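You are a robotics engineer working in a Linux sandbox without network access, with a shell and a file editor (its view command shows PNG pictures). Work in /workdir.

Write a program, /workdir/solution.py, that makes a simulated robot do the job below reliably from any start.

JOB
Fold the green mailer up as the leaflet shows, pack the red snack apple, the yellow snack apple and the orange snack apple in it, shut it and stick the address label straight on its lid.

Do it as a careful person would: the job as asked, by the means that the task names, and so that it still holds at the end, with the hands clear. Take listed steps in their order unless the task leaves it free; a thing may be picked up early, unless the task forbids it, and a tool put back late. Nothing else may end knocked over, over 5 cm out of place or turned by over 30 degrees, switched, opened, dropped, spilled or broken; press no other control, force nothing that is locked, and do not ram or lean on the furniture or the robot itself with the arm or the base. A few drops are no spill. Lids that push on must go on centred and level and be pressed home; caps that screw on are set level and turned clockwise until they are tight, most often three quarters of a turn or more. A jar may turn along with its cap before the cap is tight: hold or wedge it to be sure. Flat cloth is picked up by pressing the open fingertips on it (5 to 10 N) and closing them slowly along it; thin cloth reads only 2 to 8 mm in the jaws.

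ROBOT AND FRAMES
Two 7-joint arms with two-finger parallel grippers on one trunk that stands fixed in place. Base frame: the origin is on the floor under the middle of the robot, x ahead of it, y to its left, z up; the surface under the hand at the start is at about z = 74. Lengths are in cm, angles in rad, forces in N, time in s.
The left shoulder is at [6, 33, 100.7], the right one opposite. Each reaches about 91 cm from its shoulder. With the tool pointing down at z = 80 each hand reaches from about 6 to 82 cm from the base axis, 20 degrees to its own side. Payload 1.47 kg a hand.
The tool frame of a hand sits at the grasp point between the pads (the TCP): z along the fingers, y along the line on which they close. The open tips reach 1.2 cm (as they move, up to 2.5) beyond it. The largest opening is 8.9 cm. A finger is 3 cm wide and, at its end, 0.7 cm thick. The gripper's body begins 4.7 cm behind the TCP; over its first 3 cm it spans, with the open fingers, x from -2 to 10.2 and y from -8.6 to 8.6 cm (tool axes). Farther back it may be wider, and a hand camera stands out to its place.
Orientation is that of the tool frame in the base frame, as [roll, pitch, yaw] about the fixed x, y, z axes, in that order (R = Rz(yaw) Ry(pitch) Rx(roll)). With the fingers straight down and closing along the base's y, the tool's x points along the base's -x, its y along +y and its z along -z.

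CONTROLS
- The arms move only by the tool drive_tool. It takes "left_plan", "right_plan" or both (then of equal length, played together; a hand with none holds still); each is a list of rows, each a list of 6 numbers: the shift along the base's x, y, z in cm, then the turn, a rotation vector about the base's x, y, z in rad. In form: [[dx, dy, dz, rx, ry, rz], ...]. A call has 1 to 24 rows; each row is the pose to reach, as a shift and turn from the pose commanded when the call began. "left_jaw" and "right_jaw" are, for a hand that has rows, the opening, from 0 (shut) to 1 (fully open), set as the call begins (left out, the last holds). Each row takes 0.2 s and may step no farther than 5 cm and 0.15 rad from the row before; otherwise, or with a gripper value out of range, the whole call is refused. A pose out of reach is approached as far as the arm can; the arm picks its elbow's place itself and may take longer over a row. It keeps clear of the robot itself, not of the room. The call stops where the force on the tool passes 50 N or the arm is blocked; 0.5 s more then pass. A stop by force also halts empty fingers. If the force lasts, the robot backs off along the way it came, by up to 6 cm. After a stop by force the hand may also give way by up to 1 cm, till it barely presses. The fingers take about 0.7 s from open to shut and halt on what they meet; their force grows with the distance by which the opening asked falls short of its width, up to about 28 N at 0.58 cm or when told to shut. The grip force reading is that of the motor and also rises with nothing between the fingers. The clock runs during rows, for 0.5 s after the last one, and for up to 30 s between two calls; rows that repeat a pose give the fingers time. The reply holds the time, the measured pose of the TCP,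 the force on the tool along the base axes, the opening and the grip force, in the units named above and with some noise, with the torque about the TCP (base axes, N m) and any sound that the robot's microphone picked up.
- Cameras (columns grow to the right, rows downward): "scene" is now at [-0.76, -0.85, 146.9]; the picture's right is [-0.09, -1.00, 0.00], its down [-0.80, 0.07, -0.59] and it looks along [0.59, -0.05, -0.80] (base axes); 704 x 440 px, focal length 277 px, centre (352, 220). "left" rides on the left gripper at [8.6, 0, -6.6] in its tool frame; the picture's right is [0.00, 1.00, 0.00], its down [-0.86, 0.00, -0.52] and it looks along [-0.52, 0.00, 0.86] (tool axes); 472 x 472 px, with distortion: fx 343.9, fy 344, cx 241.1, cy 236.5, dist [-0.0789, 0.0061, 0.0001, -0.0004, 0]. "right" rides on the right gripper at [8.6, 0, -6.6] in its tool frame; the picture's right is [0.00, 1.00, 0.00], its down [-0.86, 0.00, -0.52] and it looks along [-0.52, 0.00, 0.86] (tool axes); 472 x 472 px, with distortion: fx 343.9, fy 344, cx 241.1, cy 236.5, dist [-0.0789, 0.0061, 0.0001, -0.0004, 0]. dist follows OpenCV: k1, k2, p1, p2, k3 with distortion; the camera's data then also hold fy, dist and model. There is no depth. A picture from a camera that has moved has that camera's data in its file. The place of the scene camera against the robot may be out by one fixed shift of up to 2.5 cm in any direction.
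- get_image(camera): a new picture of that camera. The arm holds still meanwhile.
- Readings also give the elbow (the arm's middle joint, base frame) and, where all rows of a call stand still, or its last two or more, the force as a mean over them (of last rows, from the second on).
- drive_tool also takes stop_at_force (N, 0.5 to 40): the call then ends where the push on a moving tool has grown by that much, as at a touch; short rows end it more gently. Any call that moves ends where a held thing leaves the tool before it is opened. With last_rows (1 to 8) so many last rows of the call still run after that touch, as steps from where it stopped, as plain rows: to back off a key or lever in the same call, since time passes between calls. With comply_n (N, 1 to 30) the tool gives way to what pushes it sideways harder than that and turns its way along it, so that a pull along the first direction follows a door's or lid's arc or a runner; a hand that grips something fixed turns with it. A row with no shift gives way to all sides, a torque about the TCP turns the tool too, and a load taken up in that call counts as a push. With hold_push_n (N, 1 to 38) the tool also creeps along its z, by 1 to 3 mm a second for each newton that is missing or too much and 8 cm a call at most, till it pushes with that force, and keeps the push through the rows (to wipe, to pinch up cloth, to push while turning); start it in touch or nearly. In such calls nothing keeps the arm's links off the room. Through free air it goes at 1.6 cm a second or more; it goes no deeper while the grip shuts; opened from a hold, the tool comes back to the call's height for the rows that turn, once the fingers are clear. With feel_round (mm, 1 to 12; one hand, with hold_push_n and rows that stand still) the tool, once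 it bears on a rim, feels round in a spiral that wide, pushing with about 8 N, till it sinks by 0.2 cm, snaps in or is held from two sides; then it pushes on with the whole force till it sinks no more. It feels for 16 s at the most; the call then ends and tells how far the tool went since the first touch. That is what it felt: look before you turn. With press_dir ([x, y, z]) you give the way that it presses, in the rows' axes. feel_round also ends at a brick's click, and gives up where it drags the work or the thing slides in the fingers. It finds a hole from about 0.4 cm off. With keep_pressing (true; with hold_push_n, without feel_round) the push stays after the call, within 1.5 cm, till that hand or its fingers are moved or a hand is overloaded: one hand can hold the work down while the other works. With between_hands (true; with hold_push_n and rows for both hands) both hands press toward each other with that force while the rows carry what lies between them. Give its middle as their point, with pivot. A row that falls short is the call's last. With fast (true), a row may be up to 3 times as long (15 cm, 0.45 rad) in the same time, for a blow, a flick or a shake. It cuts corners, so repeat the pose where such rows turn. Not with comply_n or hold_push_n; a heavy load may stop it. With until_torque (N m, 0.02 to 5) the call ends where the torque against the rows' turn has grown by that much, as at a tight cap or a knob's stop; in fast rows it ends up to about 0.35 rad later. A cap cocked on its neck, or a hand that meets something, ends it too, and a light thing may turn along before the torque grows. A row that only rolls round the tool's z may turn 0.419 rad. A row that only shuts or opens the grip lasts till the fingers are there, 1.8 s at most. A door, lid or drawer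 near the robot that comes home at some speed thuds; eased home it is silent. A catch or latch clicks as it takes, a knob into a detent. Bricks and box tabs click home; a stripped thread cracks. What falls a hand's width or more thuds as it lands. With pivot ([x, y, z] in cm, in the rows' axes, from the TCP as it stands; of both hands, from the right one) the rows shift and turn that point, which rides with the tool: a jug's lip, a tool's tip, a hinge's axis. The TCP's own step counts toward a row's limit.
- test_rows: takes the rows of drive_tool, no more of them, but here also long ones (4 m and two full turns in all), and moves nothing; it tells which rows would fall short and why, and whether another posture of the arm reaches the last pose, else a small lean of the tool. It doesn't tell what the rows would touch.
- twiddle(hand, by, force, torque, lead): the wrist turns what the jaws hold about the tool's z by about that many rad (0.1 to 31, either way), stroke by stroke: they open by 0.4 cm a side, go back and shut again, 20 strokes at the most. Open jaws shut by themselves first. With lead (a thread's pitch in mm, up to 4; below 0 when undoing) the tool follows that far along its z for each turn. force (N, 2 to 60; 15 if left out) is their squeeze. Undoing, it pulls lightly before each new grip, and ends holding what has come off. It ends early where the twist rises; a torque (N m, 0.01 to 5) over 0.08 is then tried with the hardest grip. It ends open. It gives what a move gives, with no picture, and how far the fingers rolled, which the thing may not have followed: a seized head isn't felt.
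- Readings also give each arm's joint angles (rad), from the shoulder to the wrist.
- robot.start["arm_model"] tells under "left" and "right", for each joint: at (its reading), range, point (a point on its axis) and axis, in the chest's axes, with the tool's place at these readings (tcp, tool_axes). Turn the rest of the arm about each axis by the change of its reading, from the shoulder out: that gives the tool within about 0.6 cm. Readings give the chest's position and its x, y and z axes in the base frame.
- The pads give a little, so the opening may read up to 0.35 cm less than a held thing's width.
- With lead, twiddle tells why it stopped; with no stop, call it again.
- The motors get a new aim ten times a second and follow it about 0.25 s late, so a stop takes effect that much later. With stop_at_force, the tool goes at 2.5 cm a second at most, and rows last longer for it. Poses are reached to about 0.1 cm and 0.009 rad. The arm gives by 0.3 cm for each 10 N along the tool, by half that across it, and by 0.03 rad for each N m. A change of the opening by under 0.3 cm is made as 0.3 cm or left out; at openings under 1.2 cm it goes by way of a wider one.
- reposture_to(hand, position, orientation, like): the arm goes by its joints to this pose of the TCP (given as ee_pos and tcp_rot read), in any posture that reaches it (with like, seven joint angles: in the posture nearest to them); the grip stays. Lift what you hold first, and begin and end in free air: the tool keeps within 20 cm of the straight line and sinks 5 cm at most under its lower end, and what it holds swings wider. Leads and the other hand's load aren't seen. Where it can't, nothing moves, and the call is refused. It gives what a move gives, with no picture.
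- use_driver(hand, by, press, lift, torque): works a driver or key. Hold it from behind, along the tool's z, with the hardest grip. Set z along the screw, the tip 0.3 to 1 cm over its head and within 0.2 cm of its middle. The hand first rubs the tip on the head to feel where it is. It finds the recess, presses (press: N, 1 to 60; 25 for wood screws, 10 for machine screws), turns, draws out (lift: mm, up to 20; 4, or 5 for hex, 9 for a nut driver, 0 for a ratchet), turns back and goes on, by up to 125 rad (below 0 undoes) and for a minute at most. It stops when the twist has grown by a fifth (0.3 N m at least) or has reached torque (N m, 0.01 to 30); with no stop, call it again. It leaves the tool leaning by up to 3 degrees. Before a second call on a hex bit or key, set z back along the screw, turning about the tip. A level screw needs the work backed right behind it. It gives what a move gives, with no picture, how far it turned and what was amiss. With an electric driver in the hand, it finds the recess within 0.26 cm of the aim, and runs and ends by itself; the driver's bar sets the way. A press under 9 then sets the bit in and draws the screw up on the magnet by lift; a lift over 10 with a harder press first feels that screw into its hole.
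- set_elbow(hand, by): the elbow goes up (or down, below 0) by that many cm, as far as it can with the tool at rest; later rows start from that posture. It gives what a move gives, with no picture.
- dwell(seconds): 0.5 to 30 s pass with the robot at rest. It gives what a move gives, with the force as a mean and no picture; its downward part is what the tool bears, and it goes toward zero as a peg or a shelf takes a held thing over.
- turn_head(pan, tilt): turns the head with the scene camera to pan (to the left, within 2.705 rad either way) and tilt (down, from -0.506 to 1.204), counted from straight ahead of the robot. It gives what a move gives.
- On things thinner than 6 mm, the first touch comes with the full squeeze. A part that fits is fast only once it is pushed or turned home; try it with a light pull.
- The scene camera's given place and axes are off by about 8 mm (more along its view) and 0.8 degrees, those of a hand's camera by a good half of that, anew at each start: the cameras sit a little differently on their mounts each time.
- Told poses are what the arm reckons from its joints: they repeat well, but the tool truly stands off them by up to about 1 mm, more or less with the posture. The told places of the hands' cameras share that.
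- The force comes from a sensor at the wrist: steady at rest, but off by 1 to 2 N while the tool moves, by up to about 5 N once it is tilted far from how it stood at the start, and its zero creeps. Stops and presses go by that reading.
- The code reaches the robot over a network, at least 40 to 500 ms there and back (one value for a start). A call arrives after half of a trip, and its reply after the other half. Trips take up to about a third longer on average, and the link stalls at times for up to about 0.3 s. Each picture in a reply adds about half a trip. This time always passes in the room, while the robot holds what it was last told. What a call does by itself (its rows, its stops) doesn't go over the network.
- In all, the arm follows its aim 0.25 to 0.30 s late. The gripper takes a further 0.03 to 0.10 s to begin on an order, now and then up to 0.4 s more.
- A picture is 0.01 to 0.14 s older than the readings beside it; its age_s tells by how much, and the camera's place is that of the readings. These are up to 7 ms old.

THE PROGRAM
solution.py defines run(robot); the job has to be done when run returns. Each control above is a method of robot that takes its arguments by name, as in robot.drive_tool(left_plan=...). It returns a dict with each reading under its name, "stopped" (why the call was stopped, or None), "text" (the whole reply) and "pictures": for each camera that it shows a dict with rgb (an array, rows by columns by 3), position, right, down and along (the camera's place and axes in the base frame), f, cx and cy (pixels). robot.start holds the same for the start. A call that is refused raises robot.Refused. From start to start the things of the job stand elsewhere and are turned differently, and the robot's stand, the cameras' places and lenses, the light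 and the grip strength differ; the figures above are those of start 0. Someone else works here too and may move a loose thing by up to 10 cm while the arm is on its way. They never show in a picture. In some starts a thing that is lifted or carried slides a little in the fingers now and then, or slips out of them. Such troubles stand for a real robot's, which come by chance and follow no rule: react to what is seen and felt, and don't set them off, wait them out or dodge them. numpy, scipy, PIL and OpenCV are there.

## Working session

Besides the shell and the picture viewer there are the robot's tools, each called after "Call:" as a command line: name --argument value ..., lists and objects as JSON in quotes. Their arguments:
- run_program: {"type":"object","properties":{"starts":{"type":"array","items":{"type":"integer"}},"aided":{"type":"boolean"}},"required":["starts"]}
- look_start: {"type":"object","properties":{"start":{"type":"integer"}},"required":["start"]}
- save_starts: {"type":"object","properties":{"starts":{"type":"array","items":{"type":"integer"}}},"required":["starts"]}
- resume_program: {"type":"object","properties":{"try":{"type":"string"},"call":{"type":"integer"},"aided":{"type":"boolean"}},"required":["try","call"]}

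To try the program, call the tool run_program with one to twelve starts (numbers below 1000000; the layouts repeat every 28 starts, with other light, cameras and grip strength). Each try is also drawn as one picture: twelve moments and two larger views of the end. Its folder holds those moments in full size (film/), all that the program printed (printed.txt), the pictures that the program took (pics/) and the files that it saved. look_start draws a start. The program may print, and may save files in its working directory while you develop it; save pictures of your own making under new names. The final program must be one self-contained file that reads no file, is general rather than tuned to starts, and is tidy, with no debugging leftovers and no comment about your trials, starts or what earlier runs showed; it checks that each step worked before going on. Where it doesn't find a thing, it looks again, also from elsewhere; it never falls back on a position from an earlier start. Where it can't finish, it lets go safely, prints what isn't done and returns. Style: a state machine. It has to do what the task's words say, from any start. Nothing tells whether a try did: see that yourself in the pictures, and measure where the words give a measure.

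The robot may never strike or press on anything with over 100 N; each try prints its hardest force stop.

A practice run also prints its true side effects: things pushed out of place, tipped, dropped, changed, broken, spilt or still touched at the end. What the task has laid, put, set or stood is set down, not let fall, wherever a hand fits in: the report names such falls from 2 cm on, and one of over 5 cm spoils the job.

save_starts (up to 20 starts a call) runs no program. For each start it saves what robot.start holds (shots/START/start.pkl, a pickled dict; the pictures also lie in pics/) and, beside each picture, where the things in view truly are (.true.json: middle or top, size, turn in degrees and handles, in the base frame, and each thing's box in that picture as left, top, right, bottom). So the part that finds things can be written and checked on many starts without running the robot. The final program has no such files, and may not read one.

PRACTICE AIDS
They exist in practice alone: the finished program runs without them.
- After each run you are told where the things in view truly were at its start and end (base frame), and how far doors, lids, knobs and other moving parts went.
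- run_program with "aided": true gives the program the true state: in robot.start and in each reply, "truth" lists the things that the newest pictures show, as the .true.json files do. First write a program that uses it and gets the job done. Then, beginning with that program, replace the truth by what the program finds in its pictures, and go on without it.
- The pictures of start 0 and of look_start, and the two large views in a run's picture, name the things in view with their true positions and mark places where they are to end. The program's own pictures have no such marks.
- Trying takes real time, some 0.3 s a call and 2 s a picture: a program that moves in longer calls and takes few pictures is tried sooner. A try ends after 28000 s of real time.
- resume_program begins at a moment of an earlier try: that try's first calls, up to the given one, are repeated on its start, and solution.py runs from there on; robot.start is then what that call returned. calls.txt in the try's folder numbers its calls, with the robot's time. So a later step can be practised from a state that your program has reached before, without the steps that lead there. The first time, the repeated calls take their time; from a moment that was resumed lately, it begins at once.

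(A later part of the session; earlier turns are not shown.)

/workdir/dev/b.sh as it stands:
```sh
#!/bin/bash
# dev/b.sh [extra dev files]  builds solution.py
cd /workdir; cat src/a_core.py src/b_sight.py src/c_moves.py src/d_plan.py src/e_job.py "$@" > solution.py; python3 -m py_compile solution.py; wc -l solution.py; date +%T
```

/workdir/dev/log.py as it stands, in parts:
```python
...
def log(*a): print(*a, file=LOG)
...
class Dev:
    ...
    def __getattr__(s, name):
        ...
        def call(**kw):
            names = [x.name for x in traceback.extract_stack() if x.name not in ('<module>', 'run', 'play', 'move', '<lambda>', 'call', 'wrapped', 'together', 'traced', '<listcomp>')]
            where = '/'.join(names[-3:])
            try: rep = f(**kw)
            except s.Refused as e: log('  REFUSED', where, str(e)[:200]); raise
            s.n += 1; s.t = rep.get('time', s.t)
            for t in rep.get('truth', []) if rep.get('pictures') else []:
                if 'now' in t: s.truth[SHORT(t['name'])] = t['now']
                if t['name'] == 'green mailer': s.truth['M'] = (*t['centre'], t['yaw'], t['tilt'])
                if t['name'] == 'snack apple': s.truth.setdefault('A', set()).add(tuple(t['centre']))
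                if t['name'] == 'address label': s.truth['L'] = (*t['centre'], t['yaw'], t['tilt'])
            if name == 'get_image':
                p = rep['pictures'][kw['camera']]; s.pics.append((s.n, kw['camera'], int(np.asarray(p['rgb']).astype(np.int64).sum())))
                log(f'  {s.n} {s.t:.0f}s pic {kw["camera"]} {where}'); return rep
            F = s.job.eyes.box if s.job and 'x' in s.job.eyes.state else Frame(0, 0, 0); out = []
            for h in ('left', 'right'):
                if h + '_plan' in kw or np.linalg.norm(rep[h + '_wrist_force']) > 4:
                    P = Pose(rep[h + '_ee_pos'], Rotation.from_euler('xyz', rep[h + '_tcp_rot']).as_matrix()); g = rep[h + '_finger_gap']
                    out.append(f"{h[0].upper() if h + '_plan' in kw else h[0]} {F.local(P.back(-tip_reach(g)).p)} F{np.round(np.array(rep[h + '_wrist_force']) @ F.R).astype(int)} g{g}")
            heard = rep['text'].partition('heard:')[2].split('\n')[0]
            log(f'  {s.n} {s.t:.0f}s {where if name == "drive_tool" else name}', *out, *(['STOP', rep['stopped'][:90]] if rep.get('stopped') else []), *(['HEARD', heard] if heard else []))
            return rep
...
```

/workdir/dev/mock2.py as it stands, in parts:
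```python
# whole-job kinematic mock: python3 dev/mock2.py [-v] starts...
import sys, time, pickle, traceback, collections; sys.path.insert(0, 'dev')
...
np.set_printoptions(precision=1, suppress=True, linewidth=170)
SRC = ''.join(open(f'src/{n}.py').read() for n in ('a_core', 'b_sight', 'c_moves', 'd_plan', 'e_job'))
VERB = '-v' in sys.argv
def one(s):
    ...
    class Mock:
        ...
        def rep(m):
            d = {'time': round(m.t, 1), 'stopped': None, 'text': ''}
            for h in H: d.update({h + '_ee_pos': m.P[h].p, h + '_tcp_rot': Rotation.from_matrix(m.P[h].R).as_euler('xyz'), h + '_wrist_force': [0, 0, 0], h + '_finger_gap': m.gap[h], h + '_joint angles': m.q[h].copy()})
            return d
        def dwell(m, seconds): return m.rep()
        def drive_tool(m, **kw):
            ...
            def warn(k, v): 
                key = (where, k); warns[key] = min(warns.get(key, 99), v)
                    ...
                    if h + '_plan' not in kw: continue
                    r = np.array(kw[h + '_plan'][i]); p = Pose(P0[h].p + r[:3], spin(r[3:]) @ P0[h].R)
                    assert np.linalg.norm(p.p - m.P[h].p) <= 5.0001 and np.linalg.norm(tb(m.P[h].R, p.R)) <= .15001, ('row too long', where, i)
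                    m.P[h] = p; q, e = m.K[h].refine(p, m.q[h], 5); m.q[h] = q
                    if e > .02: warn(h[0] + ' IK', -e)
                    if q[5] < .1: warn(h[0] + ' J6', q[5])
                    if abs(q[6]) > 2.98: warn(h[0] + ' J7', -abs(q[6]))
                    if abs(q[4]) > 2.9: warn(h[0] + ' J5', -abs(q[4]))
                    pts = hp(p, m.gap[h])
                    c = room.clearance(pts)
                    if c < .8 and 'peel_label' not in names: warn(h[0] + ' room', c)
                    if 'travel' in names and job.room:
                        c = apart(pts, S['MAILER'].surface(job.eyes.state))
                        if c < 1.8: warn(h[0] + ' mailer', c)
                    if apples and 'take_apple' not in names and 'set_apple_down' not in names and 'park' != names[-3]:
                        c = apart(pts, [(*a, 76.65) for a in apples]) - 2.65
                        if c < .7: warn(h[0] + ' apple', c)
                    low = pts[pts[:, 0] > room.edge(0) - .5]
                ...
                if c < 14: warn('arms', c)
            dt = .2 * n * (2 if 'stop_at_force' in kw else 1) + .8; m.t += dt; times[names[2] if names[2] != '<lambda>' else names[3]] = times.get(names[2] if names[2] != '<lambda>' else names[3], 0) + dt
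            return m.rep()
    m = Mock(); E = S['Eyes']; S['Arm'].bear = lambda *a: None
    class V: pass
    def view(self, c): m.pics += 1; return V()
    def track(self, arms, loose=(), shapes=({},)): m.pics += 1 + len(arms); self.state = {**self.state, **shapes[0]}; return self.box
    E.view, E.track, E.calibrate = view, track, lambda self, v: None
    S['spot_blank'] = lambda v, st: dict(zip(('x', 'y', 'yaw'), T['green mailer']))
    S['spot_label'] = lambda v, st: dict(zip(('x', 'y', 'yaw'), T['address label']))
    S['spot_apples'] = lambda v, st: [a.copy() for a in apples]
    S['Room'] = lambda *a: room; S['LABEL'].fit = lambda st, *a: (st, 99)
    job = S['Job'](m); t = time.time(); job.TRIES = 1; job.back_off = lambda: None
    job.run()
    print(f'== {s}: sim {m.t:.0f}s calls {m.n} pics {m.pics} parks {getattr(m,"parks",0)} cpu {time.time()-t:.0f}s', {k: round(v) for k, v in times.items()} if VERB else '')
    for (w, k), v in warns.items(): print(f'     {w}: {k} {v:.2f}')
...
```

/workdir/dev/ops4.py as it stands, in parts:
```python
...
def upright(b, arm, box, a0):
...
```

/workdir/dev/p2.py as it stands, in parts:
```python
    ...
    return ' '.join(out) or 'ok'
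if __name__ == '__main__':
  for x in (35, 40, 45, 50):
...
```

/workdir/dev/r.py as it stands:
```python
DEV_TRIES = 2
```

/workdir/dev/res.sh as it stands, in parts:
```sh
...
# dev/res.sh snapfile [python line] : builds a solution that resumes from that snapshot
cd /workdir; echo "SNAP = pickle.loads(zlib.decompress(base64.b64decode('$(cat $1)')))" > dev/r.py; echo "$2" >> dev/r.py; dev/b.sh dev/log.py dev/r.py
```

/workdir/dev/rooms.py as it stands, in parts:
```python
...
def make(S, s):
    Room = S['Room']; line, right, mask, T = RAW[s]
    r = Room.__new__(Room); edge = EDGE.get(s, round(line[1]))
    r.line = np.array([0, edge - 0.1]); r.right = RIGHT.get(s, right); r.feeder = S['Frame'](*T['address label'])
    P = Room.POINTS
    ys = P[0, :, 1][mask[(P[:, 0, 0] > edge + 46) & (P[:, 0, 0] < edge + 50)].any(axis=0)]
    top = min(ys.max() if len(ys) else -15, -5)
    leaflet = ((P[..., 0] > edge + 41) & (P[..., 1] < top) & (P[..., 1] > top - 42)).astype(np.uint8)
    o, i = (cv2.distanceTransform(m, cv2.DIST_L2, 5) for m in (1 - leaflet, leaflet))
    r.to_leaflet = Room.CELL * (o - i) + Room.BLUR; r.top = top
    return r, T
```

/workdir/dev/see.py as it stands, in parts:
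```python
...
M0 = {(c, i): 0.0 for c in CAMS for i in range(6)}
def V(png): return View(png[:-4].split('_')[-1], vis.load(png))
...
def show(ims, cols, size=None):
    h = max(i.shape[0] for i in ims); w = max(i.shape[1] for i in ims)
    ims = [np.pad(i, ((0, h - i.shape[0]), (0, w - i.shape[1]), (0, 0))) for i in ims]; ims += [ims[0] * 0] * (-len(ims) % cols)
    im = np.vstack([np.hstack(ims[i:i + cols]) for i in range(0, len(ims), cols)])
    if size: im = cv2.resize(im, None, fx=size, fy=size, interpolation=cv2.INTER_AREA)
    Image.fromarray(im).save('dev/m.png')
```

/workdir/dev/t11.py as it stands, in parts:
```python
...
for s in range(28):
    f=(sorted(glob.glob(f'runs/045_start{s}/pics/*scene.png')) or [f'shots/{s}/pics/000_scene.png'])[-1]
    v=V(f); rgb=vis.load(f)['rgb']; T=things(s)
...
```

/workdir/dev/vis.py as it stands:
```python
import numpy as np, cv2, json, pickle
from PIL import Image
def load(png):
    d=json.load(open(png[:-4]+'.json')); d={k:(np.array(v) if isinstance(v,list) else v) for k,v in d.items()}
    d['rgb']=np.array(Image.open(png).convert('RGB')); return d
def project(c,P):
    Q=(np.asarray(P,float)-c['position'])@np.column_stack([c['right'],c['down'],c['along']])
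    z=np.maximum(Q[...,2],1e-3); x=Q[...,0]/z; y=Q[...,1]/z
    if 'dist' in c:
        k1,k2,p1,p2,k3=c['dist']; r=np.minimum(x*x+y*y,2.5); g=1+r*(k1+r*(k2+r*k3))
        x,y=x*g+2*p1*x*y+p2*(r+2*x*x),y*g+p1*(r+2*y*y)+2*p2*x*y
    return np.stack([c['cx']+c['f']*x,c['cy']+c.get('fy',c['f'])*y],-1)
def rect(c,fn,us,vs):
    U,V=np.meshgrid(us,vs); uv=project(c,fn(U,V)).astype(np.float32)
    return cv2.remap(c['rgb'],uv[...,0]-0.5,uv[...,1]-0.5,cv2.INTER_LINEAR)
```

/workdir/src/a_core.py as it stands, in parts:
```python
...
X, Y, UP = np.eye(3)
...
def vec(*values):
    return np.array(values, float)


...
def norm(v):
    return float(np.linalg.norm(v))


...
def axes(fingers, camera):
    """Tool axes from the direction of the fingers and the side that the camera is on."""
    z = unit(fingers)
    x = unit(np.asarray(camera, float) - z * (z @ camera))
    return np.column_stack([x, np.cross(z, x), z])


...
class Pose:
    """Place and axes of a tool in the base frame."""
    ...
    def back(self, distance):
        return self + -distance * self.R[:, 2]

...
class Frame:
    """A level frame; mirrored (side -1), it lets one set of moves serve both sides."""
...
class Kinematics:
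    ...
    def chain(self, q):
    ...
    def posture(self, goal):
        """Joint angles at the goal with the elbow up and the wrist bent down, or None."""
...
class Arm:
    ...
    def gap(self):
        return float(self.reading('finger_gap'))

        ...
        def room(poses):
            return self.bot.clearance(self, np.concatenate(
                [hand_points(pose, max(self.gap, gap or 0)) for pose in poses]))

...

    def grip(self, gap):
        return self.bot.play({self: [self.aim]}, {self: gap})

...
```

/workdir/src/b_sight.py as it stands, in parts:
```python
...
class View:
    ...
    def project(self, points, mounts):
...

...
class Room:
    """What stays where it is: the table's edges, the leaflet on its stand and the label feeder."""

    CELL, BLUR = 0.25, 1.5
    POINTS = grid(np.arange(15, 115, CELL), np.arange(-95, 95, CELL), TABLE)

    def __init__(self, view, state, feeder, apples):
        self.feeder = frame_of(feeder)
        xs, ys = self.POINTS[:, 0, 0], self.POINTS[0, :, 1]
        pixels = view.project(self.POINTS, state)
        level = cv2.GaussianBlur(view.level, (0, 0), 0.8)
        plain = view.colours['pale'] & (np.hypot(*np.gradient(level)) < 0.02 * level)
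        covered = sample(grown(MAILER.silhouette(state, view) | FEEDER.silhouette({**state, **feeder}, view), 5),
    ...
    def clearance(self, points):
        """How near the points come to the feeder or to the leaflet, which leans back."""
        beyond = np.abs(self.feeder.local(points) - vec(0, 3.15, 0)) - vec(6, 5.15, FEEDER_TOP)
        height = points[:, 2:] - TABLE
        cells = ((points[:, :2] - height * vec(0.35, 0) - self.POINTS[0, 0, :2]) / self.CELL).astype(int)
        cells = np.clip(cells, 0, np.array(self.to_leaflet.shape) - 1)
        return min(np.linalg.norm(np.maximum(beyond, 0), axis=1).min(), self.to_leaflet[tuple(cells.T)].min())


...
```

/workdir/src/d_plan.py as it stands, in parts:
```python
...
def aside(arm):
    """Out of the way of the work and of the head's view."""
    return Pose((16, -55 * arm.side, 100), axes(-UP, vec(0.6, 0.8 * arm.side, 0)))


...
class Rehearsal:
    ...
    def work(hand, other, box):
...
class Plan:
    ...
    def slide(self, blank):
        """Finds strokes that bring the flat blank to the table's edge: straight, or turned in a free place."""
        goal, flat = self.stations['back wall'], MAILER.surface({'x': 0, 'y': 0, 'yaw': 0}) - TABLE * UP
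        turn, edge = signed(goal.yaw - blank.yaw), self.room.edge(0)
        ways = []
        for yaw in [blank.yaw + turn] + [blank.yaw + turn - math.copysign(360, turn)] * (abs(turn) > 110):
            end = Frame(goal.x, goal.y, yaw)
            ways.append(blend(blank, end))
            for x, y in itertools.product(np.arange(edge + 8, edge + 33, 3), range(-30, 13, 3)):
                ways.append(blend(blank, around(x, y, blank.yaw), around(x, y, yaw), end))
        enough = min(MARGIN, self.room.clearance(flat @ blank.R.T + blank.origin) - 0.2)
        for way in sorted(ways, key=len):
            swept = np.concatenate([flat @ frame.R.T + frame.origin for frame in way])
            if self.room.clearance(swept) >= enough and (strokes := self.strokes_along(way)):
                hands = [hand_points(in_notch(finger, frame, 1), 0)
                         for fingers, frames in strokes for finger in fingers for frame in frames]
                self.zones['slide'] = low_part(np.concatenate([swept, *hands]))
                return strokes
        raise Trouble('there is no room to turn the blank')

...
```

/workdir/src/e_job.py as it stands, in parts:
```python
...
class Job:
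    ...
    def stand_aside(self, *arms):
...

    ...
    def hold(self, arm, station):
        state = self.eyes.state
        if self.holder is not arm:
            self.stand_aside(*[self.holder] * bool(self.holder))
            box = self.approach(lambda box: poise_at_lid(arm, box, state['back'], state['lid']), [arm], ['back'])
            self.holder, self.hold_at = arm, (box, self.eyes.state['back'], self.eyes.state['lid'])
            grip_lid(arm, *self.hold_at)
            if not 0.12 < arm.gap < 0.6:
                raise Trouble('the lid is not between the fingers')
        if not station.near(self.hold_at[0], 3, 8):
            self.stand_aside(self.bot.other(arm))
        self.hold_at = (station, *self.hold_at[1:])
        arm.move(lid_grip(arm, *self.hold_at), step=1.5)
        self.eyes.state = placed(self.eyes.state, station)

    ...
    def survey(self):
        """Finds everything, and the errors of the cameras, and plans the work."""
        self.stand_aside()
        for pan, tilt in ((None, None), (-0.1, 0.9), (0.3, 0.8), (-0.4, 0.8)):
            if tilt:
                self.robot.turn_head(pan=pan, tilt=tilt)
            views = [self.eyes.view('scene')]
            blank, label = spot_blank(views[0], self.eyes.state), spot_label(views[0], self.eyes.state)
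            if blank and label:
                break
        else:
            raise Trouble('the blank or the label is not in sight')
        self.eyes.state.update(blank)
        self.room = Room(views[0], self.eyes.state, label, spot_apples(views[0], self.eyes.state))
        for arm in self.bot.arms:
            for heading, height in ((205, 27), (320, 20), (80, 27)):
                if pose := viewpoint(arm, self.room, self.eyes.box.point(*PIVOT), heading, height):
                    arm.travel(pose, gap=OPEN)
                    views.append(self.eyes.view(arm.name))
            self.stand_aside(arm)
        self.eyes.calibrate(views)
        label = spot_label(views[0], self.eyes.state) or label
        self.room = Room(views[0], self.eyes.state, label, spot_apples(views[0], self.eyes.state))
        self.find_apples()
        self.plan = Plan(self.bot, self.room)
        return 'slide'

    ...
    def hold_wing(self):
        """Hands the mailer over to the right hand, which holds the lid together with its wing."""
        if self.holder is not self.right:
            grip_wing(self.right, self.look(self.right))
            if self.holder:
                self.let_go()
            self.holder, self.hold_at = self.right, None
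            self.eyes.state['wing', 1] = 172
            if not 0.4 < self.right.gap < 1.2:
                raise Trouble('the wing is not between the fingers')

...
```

View /workdir/dev/m.png

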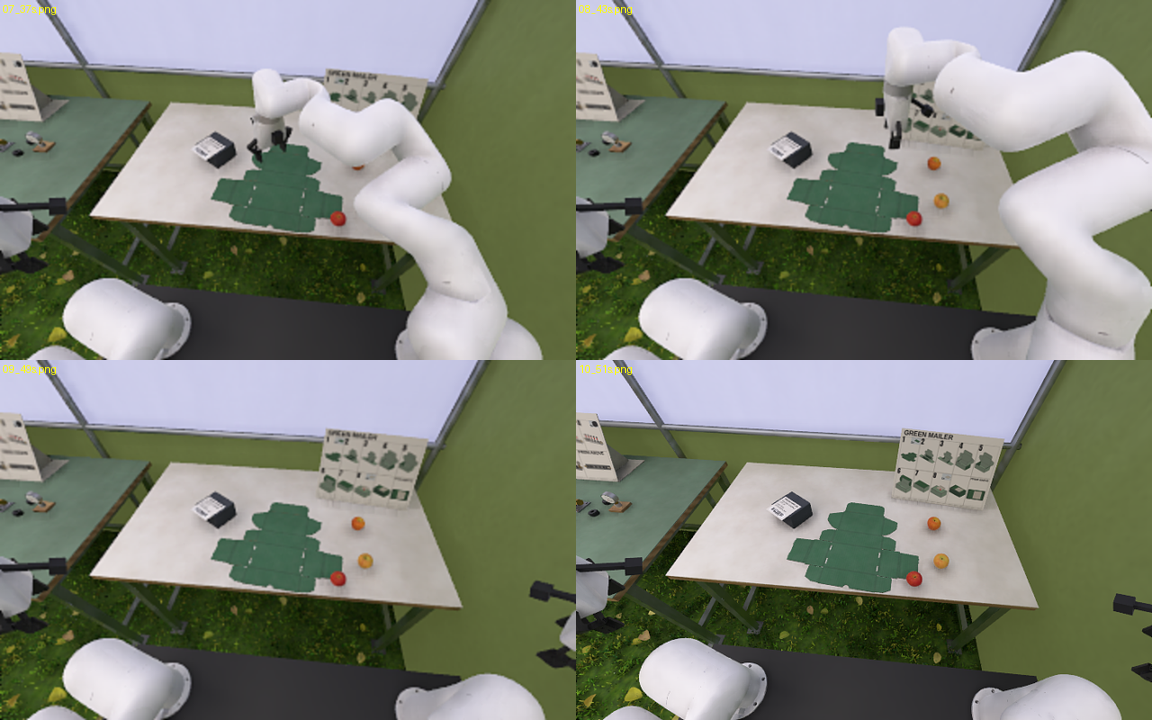

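```bash
cd /workdir; python3 - <<'E'
exec(open('dev/see.py').read())
v=V('runs/046_start8/pics/004_scene.png')
im=cv2.resize(vis.load('runs/046_start8/pics/004_scene.png')['rgb'],None,fx=2,fy=2,interpolation=cv2.INTER_CUBIC)
for y,c in ((-60,(255,0,0)),(-70,(255,255,0)),(-80,(0,255,255)),(-90,(255,0,255))):
    P=np.array([(x,y,0) for x in range(0,140,10)],float); cv2.polylines(im,[(v.project(P,M0)*2).astype(np.int32)],False,c,1)
P=np.array([(x,-55,74) for x in range(30,110,10)],float); cv2.polylines(im,[(v.project(P,M0)*2).astype(np.int32)],False,(0,0,255),1)
show([im],1)
E
python3 - <<'E'
import pickle,numpy as np
for s in range(28):
    st=pickle.load(open(f'/workdir/shots/{s}/start.pkl','rb')); print(s, st['left_joint angles'][:3], st['right_joint angles'][:3], st['right_elbow'], st['right_ee_pos'])
E
```

```text
0 [0.248, 0.197, 0.403] [-1.04, -0.173, 0.738] [8.4, -30.21, 130.2] [48.12, -44.08, 98.8]
1 [0.571, -0.119, 0.152] [1.429, -0.578, -1.274] [8.89, -48.32, 126.08] [49.57, -35.94, 97.8]
2 [0.702, -0.197, -0.227] [1.442, -0.51, -0.855] [8.5, -44.68, 128.01] [42.34, -18.72, 104.59]
3 [0.695, -0.237, -0.031] [-1.075, -0.426, 0.691] [4.91, -24.0, 129.02] [43.94, -40.93, 108.08]
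4 [0.654, -0.201, 0.024] [1.122, -0.714, -0.862] [2.43, -49.7, 125.1] [41.9, -33.65, 102.36]
5 [1.07, -0.44, -0.4] [1.646, -0.688, -1.087] [11.88, -49.29, 124.91] [45.2, -22.67, 101.25]
6 [0.571, -0.134, 0.143] [1.545, -0.815, -0.941] [9.8, -52.3, 123.01] [42.67, -26.43, 105.19]
7 [0.485, -0.044, 0.068] [1.316, -0.696, -0.752] [5.5, -49.31, 125.6] [39.47, -24.05, 106.08]
8 [0.686, -0.281, -0.255] [1.487, -0.429, -0.888] [9.3, -42.49, 128.7] [43.26, -16.56, 104.53]
9 [0.668, -0.347, -0.269] [1.381, -0.599, -0.806] [7.19, -46.99, 127.0] [41.14, -21.21, 105.22]
10 [0.935, -0.187, -0.422] [1.408, -0.41, -1.121] [9.1, -43.2, 128.5] [47.93, -26.67, 97.81]
11 [0.911, -0.138, -0.382] [1.155, -0.611, -0.955] [4.19, -47.79, 126.41] [44.82, -34.9, 102.46]
12 [0.504, -0.033, 0.059] [-1.536, -0.433, 1.145] [10.39, -22.5, 128.2] [49.65, -38.78, 107.65]
13 [0.452, -0.101, 0.051] [-1.066, 0.642, 1.449] [19.3, -46.29, 123.8] [58.74, -30.01, 98.34]
14 [0.365, 0.258, 0.333] [-1.07, -0.428, 0.702] [4.92, -23.88, 129.0] [44.06, -40.76, 106.69]
15 [0.663, -0.168, -0.305] [-0.911, 0.716, 1.532] [22.11, -45.1, 122.7] [56.18, -19.52, 97.67]
16 [0.569, -0.148, 0.133] [1.295, -0.763, -0.71] [4.6, -50.6, 124.6] [38.24, -26.08, 108.55]
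17 [0.23, 0.325, 0.45] [-1.295, -0.349, 0.885] [8.01, -25.28, 129.41] [45.48, -45.12, 100.13]
18 [0.426, 0.18, 0.297] [-1.047, -0.518, 0.738] [3.5, -21.61, 128.11] [43.35, -36.17, 107.59]
19 [0.695, -0.236, -0.031] [1.243, -0.852, -0.684] [2.92, -52.4, 123.11] [36.59, -28.34, 107.66]
20 [0.672, -0.311, -0.267] [1.395, -0.557, -0.838] [7.7, -46.01, 127.41] [41.69, -20.16, 103.15]
21 [0.698, -0.206, -0.017] [-1.237, -0.471, 0.803] [6.31, -22.3, 128.49] [44.34, -40.93, 108.56]
22 [0.695, -0.155, -0.216] [1.21, -0.555, -0.965] [5.5, -46.58, 127.21] [45.48, -31.73, 101.26]
23 [0.866, -0.264, -0.188] [1.26, -0.822, -0.688] [3.51, -51.82, 123.6] [37.09, -27.71, 108.52]
24 [0.499, 0.148, 0.195] [-1.162, -0.613, 0.756] [3.89, -19.0, 126.9] [41.17, -39.61, 103.42]
25 [0.133, 0.134, 0.23] [-1.059, -0.323, 0.785] [6.41, -26.21, 129.7] [47.27, -38.62, 106.63]
26 [0.658, -0.241, 0.0] [1.049, -0.614, -0.737] [2.19, -46.7, 126.9] [41.71, -31.19, 106.71]
27 [0.737, -0.25, -0.075] [1.314, -0.724, -0.724] [5.21, -49.83, 125.31] [38.91, -25.05, 108.55]
```

View /workdir/dev/m.png

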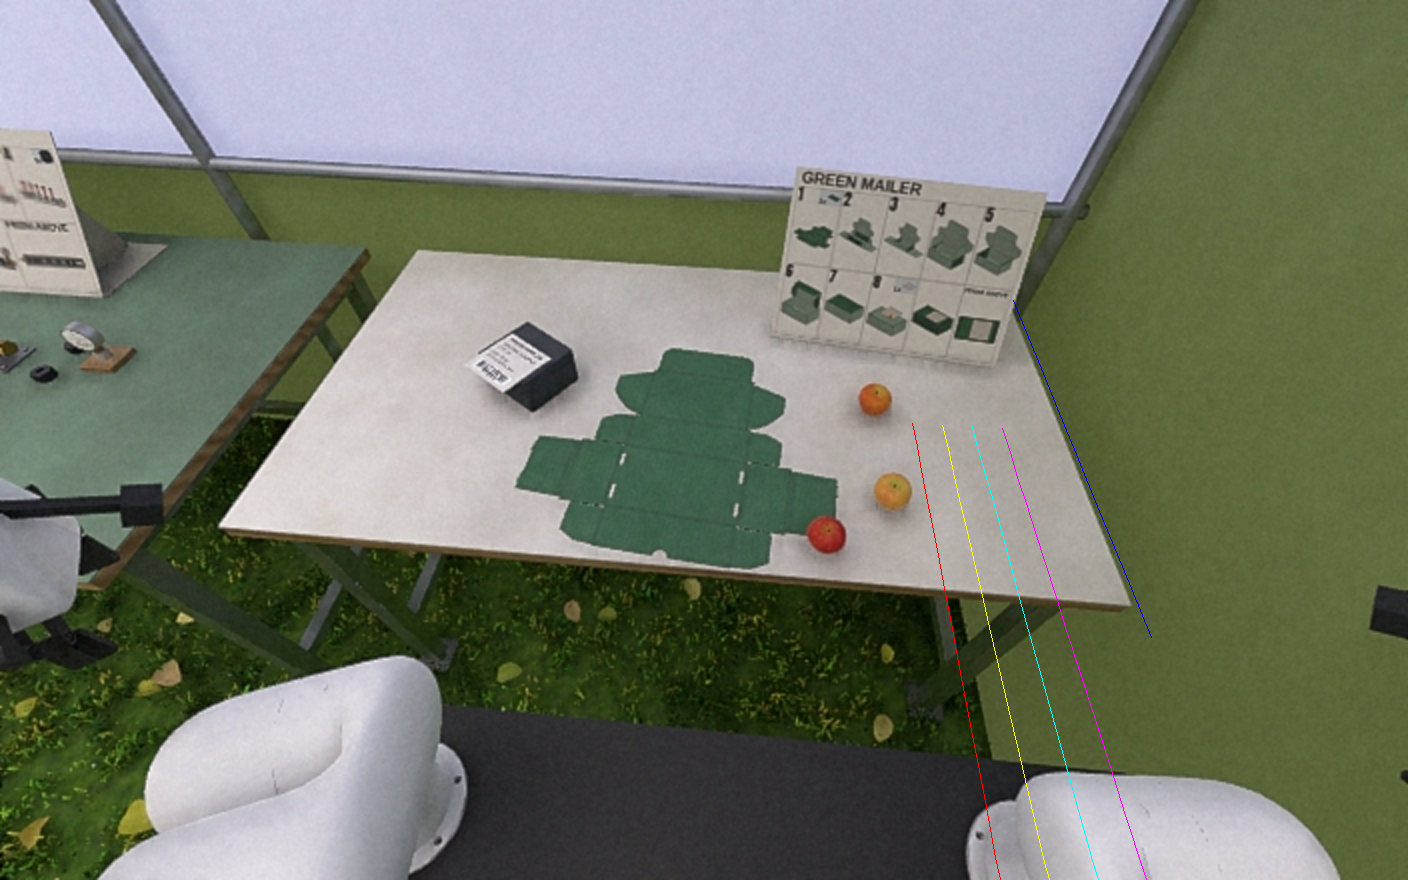

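```bash
cd /workdir; python3 - <<'E'
exec(open('dev/see.py').read())
ims=[]
for s in range(28):
    f=f'shots/{s}/pics/000_scene.png'; v=V(f); im=vis.load(f)['rgb'].copy()
    for y,c in ((-60,(255,0,0)),(-70,(255,255,0)),(-80,(0,255,255)),(-90,(255,0,255)),(-100,(255,255,255))):
        for x in range(0,140,8):
            cv2.circle(im,tuple(v.project(np.array([x,y,0.]),M0).round().astype(int).tolist()),1,c,-1)
    im=im[170:440,400:680].copy(); cv2.putText(im,str(s),(5,20),0,.7,(255,0,0),2); ims.append(im)
show(ims,7)
E
```

```text
(no output)
```

View /workdir/dev/m.png

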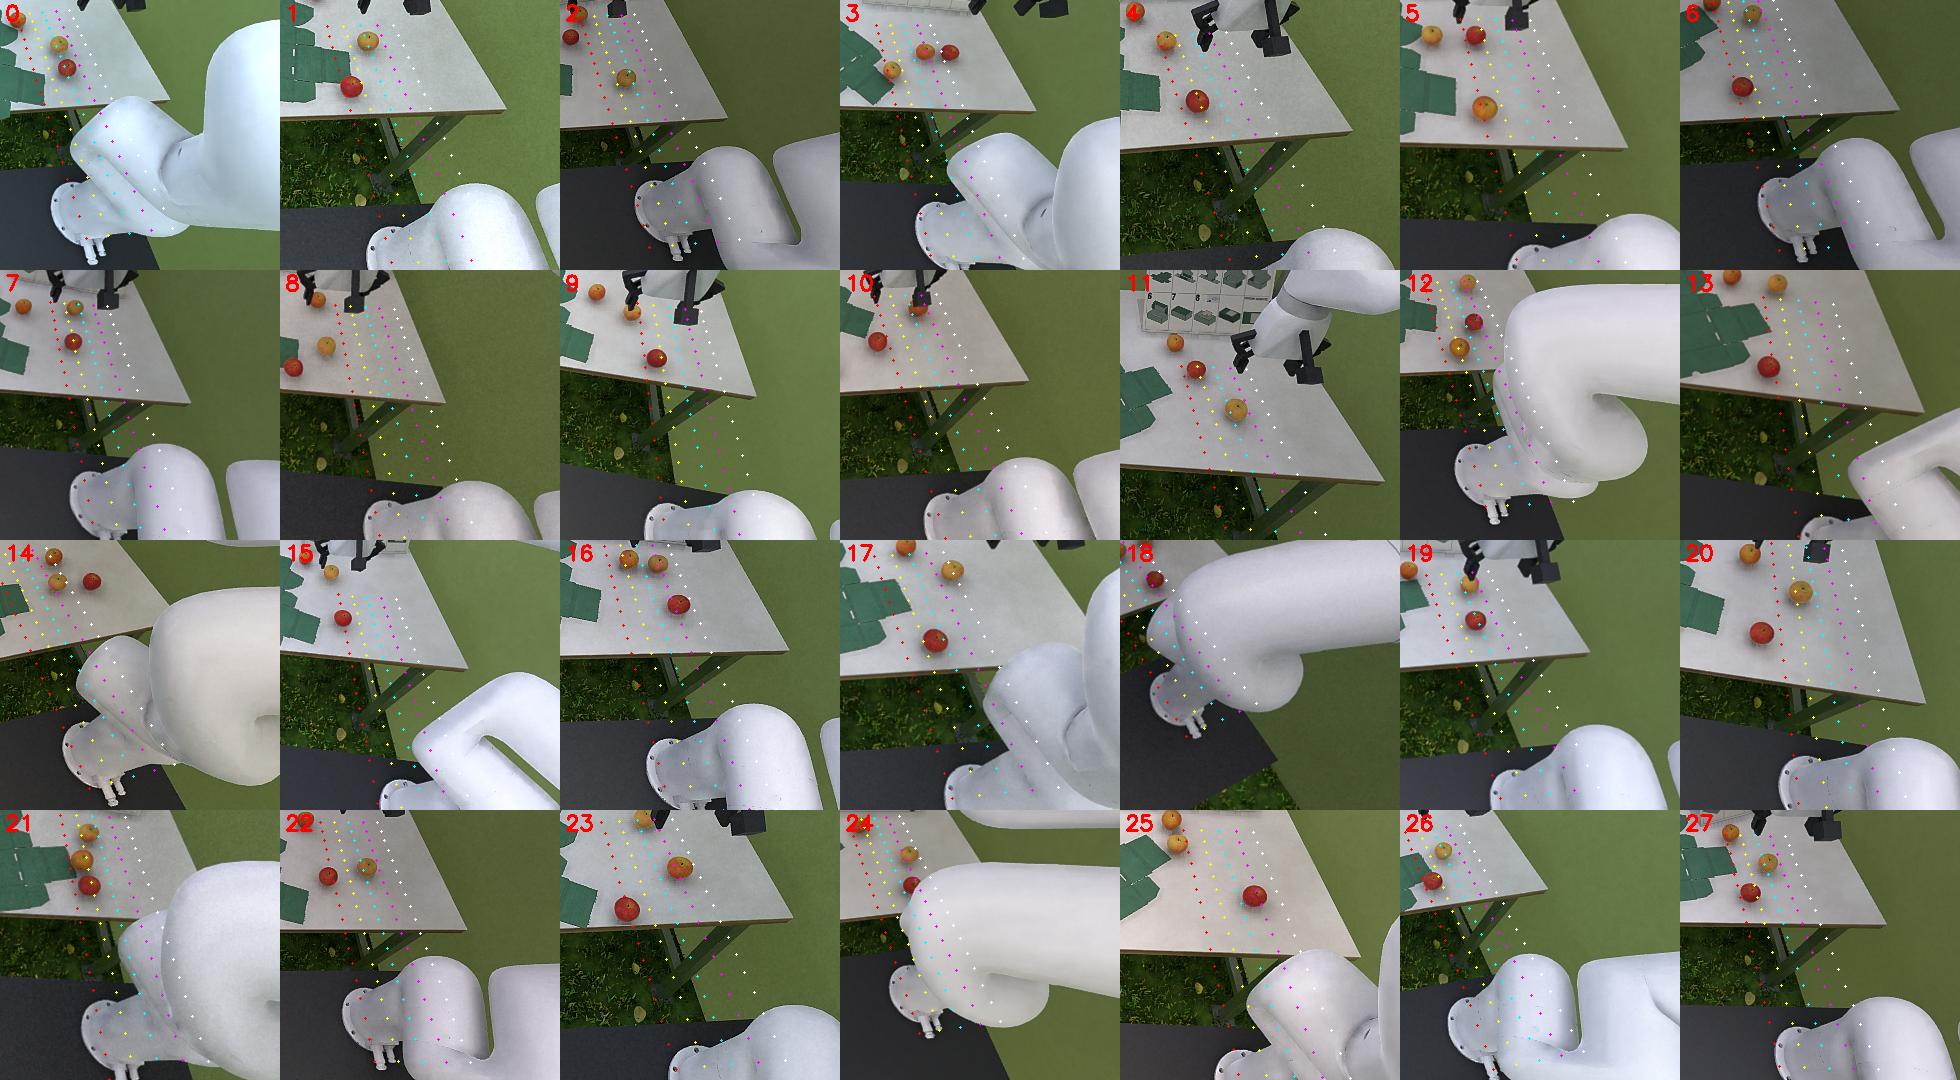

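```bash
cd /workdir
python3 - <<'E'
p='src/d_plan.py'; s=open(p).read()
s=s.replace("""        for yaw in [blank.yaw + turn] + [blank.yaw + turn - math.copysign(360, turn)] * (abs(turn) > 110):
            end = Frame(goal.x, goal.y, yaw)
""","""        for yaw in [blank.yaw + way for way in (turn, turn - math.copysign(360, turn)) if abs(way) < 250]:
            end = Frame(goal.x, goal.y, yaw)
""")
s=s.replace("return Pose((16, -55 * arm.side, 100), axes(-UP, vec(0.6, 0.8 * arm.side, 0)))","return Pose((37, -38 * arm.side, 115), axes(-UP, X))")
open(p,'w').write(s)
p='src/b_sight.py'; s=open(p).read()
s=s.replace('''"""How near the points come to the feeder or to the leaflet, which leans back."""''','''"""How near the points come to the feeder, the wall or the leaflet, which leans back."""''')
s=s.replace("""        return min(np.linalg.norm(np.maximum(beyond, 0), axis=1).min(), self.to_leaflet[tuple(cells.T)].min())""",
"""        return min(np.linalg.norm(np.maximum(beyond, 0), axis=1).min(), self.to_leaflet[tuple(cells.T)].min(),
                   points[:, 1].min() - self.right + self.WALL_GAP)""")
s=s.replace("    CELL, BLUR = 0.25, 1.5\n","    CELL, BLUR, WALL_GAP = 0.25, 1.5, 7\n")
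s=s.replace('''"""What stays where it is: the table's edges, the leaflet on its stand and the label feeder."""''','''"""What stays where it is: the table's edges, the wall on its right, the leaflet and the label feeder."""''')
open(p,'w').write(s)
p='src/a_core.py'; s=open(p).read()
s=s.replace("""    def grip(self, gap):
        return self.bot.play""","""    def swing_to(self, goal):
        \"\"\"Goes to a pose by the joints, and so brings the elbow upright.\"\"\"
        self.bot.reply = self.bot.robot.reposture_to(
            hand=self.name, position=goal.p.tolist(), orientation=Rotation.from_matrix(goal.R).as_euler('xyz').tolist(),
            like=self.kinematics.posture(goal).tolist())
        self.aim = self.pose

    def grip(self, gap):
        return self.bot.play""")
open(p,'w').write(s)
p='src/e_job.py'; s=open(p).read()
s=s.replace("""        \"\"\"Finds everything, and the errors of the cameras, and plans the work.\"\"\"
        self.stand_aside()
""","""        \"\"\"Finds everything, and the errors of the cameras, and plans the work.\"\"\"
        for arm in self.bot.arms:
            with contextlib.suppress(self.robot.Refused):
                arm.swing_to(aside(arm))
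        self.stand_aside()
""")
s=s.replace("            self.stand_aside(*[self.holder] * bool(self.holder))\n","            if self.holder:\n                self.stand_aside(self.holder)\n")
open(p,'w').write(s)
p='dev/log.py'; s=open(p).read()
s=s.replace("""F{np.round(np.array(rep[h + '_wrist_force']) @ F.R).astype(int)} g{g}")""","""F{np.round(np.array(rep[h + '_wrist_force']) @ F.R).astype(int)} g{g}" + (f" J{np.round(rep[h + '_joint angles'], 1)} E{np.round(rep[h + '_elbow']).astype(int)}" if abs(rep[h + '_joint angles'][2]) > .3 or name != 'drive_tool' else ''))""")
s=s.replace("if h + '_plan' in kw or np.linalg","if h + '_plan' in kw or kw.get('hand') == h or np.linalg")
s=s.replace("'<listcomp>')]","'<listcomp>', '_run_code', '_run_module_as_main', 'run_path', '_run_module_code', 'g')]")
open(p,'w').write(s)
p='dev/mock2.py'; s=open(p).read()
s=s.replace("        def dwell(m, seconds)","""        def reposture_to(m, hand, position, orientation, like):
            m.P[hand] = Pose(position, Rotation.from_euler('xyz', orientation).as_matrix()); m.q[hand] = np.array(like); return m.rep()
        def dwell(m, seconds)""")
s=s.replace("dict(zip(('x', 'y', 'yaw'), T['green mailer']))","dict(zip(('x', 'y', 'yaw'), np.array(T['green mailer'])))")
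s=s.replace("                    pts = hp(p, m.gap[h])\n","                    pts = hp(p, m.gap[h]); c = m.K[h].chain(q)[1][3:, 1].min() - 7 - room.right + 10\n                    if c < 3: warn(h[0] + ' wall', c)\n")
open(p,'w').write(s)
p='dev/rooms.py'; s=open(p).read()
s=s.replace("P[..., 0] > edge + 41)","P[..., 0] > max(edge + 41, max(a[0] for a in T['A']) + 6))")
open(p,'w').write(s)
E
python3 - <<'E'
exec(open('/workdir/dev/p2.py').read().split("if __name__")[0].replace("open(f'src","open(f'/workdir/src"))
for a in bot.arms: q=a.kinematics.posture(aside(a)); print(q, a.kinematics.chain(q)[1][3])
E
(python3 dev/mock2.py 0 1 2 3 4 5 6 7 8 9 10 11 12 13 > /tmp/m1.txt 2>&1 &) ; python3 dev/mock2.py 14 15 16 17 19 20 21 22 23 24 25 26 27 > /tmp/m2.txt 2>&1; sleep 25;  cat /tmp/m1.txt /tmp/m2.txt | grep -v "^     \|^The mailer\|^Not"; cat /tmp/m1.txt /tmp/m2.txt | grep "^     "  | sed 's/ [-0-9.]*$//' | sort | uniq -c
```

```text
[-0.16 -0.51 -0.    1.99 -0.    1.66 -0.16] [ -3.49  31.45 128.87]
[-0.16 -0.51  0.    1.99  0.    1.66 -0.16] [ -3.5  -31.49 128.87]
== 14: sim 751s calls 314 pics 102 parks 1 cpu 11s 
== 15: sim 768s calls 322 pics 99 parks 2 cpu 13s 
== 16: sim 790s calls 332 pics 105 parks 2 cpu 12s 
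== 17: sim 756s calls 316 pics 102 parks 1 cpu 12s 
== 19: sim 762s calls 321 pics 99 parks 2 cpu 12s 
== 20: sim 793s calls 334 pics 100 parks 3 cpu 15s 
== 21: sim 790s calls 334 pics 100 parks 3 cpu 14s 
== 22: sim 803s calls 339 pics 102 parks 3 cpu 14s 
== 23: sim 763s calls 321 pics 99 parks 2 cpu 13s 
== 24: sim 789s calls 333 pics 105 parks 2 cpu 13s 
== 25: sim 780s calls 328 pics 101 parks 2 cpu 14s 
== 26: sim 759s calls 321 pics 99 parks 2 cpu 13s 
== 27: sim 786s calls 333 pics 100 parks 3 cpu 13s 
     13      front_wall/fold_front_wall: arms
     13      front_wall/fold_front_wall: hands
      1      pack/pick/travel/travel: r mailer
     13      shut/look/lookout/travel/travel: r mailer
     13      shut/shut_lid: hands
      1      stick/lay_label/travel/travel: l IK
```

```bash
cd /workdir; sleep 10; cat /tmp/m1.txt | grep -v "^     \|^The mailer\|^Not"; cat /tmp/m1.txt | grep "^     "  | sed 's/ [-0-9.]*$//' | sort | uniq -c; dev/b.sh dev/log.py dev/r.py
```

```text
== 0: sim 786s calls 332 pics 100 parks 3 cpu 11s 
== 1: sim 749s calls 312 pics 97 parks 1 cpu 13s 
== 2: sim 767s calls 322 pics 99 parks 2 cpu 12s 
== 3: sim 805s calls 337 pics 107 parks 2 cpu 13s 
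== 4: sim 748s calls 312 pics 98 parks 1 cpu 15s 
== 5: sim 786s calls 332 pics 100 parks 3 cpu 17s 
== 6: sim 790s calls 331 pics 105 parks 2 cpu 14s 
== 7: sim 765s calls 322 pics 99 parks 2 cpu 14s 
== 8: sim 776s calls 330 pics 100 parks 3 cpu 17s 
== 9: sim 784s calls 331 pics 100 parks 3 cpu 12s 
== 10: sim 801s calls 331 pics 105 parks 2 cpu 16s 
== 11: sim 746s calls 312 pics 98 parks 1 cpu 15s 
== 12: sim 756s calls 319 pics 98 parks 2 cpu 12s 
== 13: sim 761s calls 320 pics 99 parks 2 cpu 14s 
     14      front_wall/fold_front_wall: arms
     14      front_wall/fold_front_wall: hands
     14      shut/look/lookout/travel/travel: r mailer
     14      shut/shut_lid: hands
2016 solution.py
14:00:41
```

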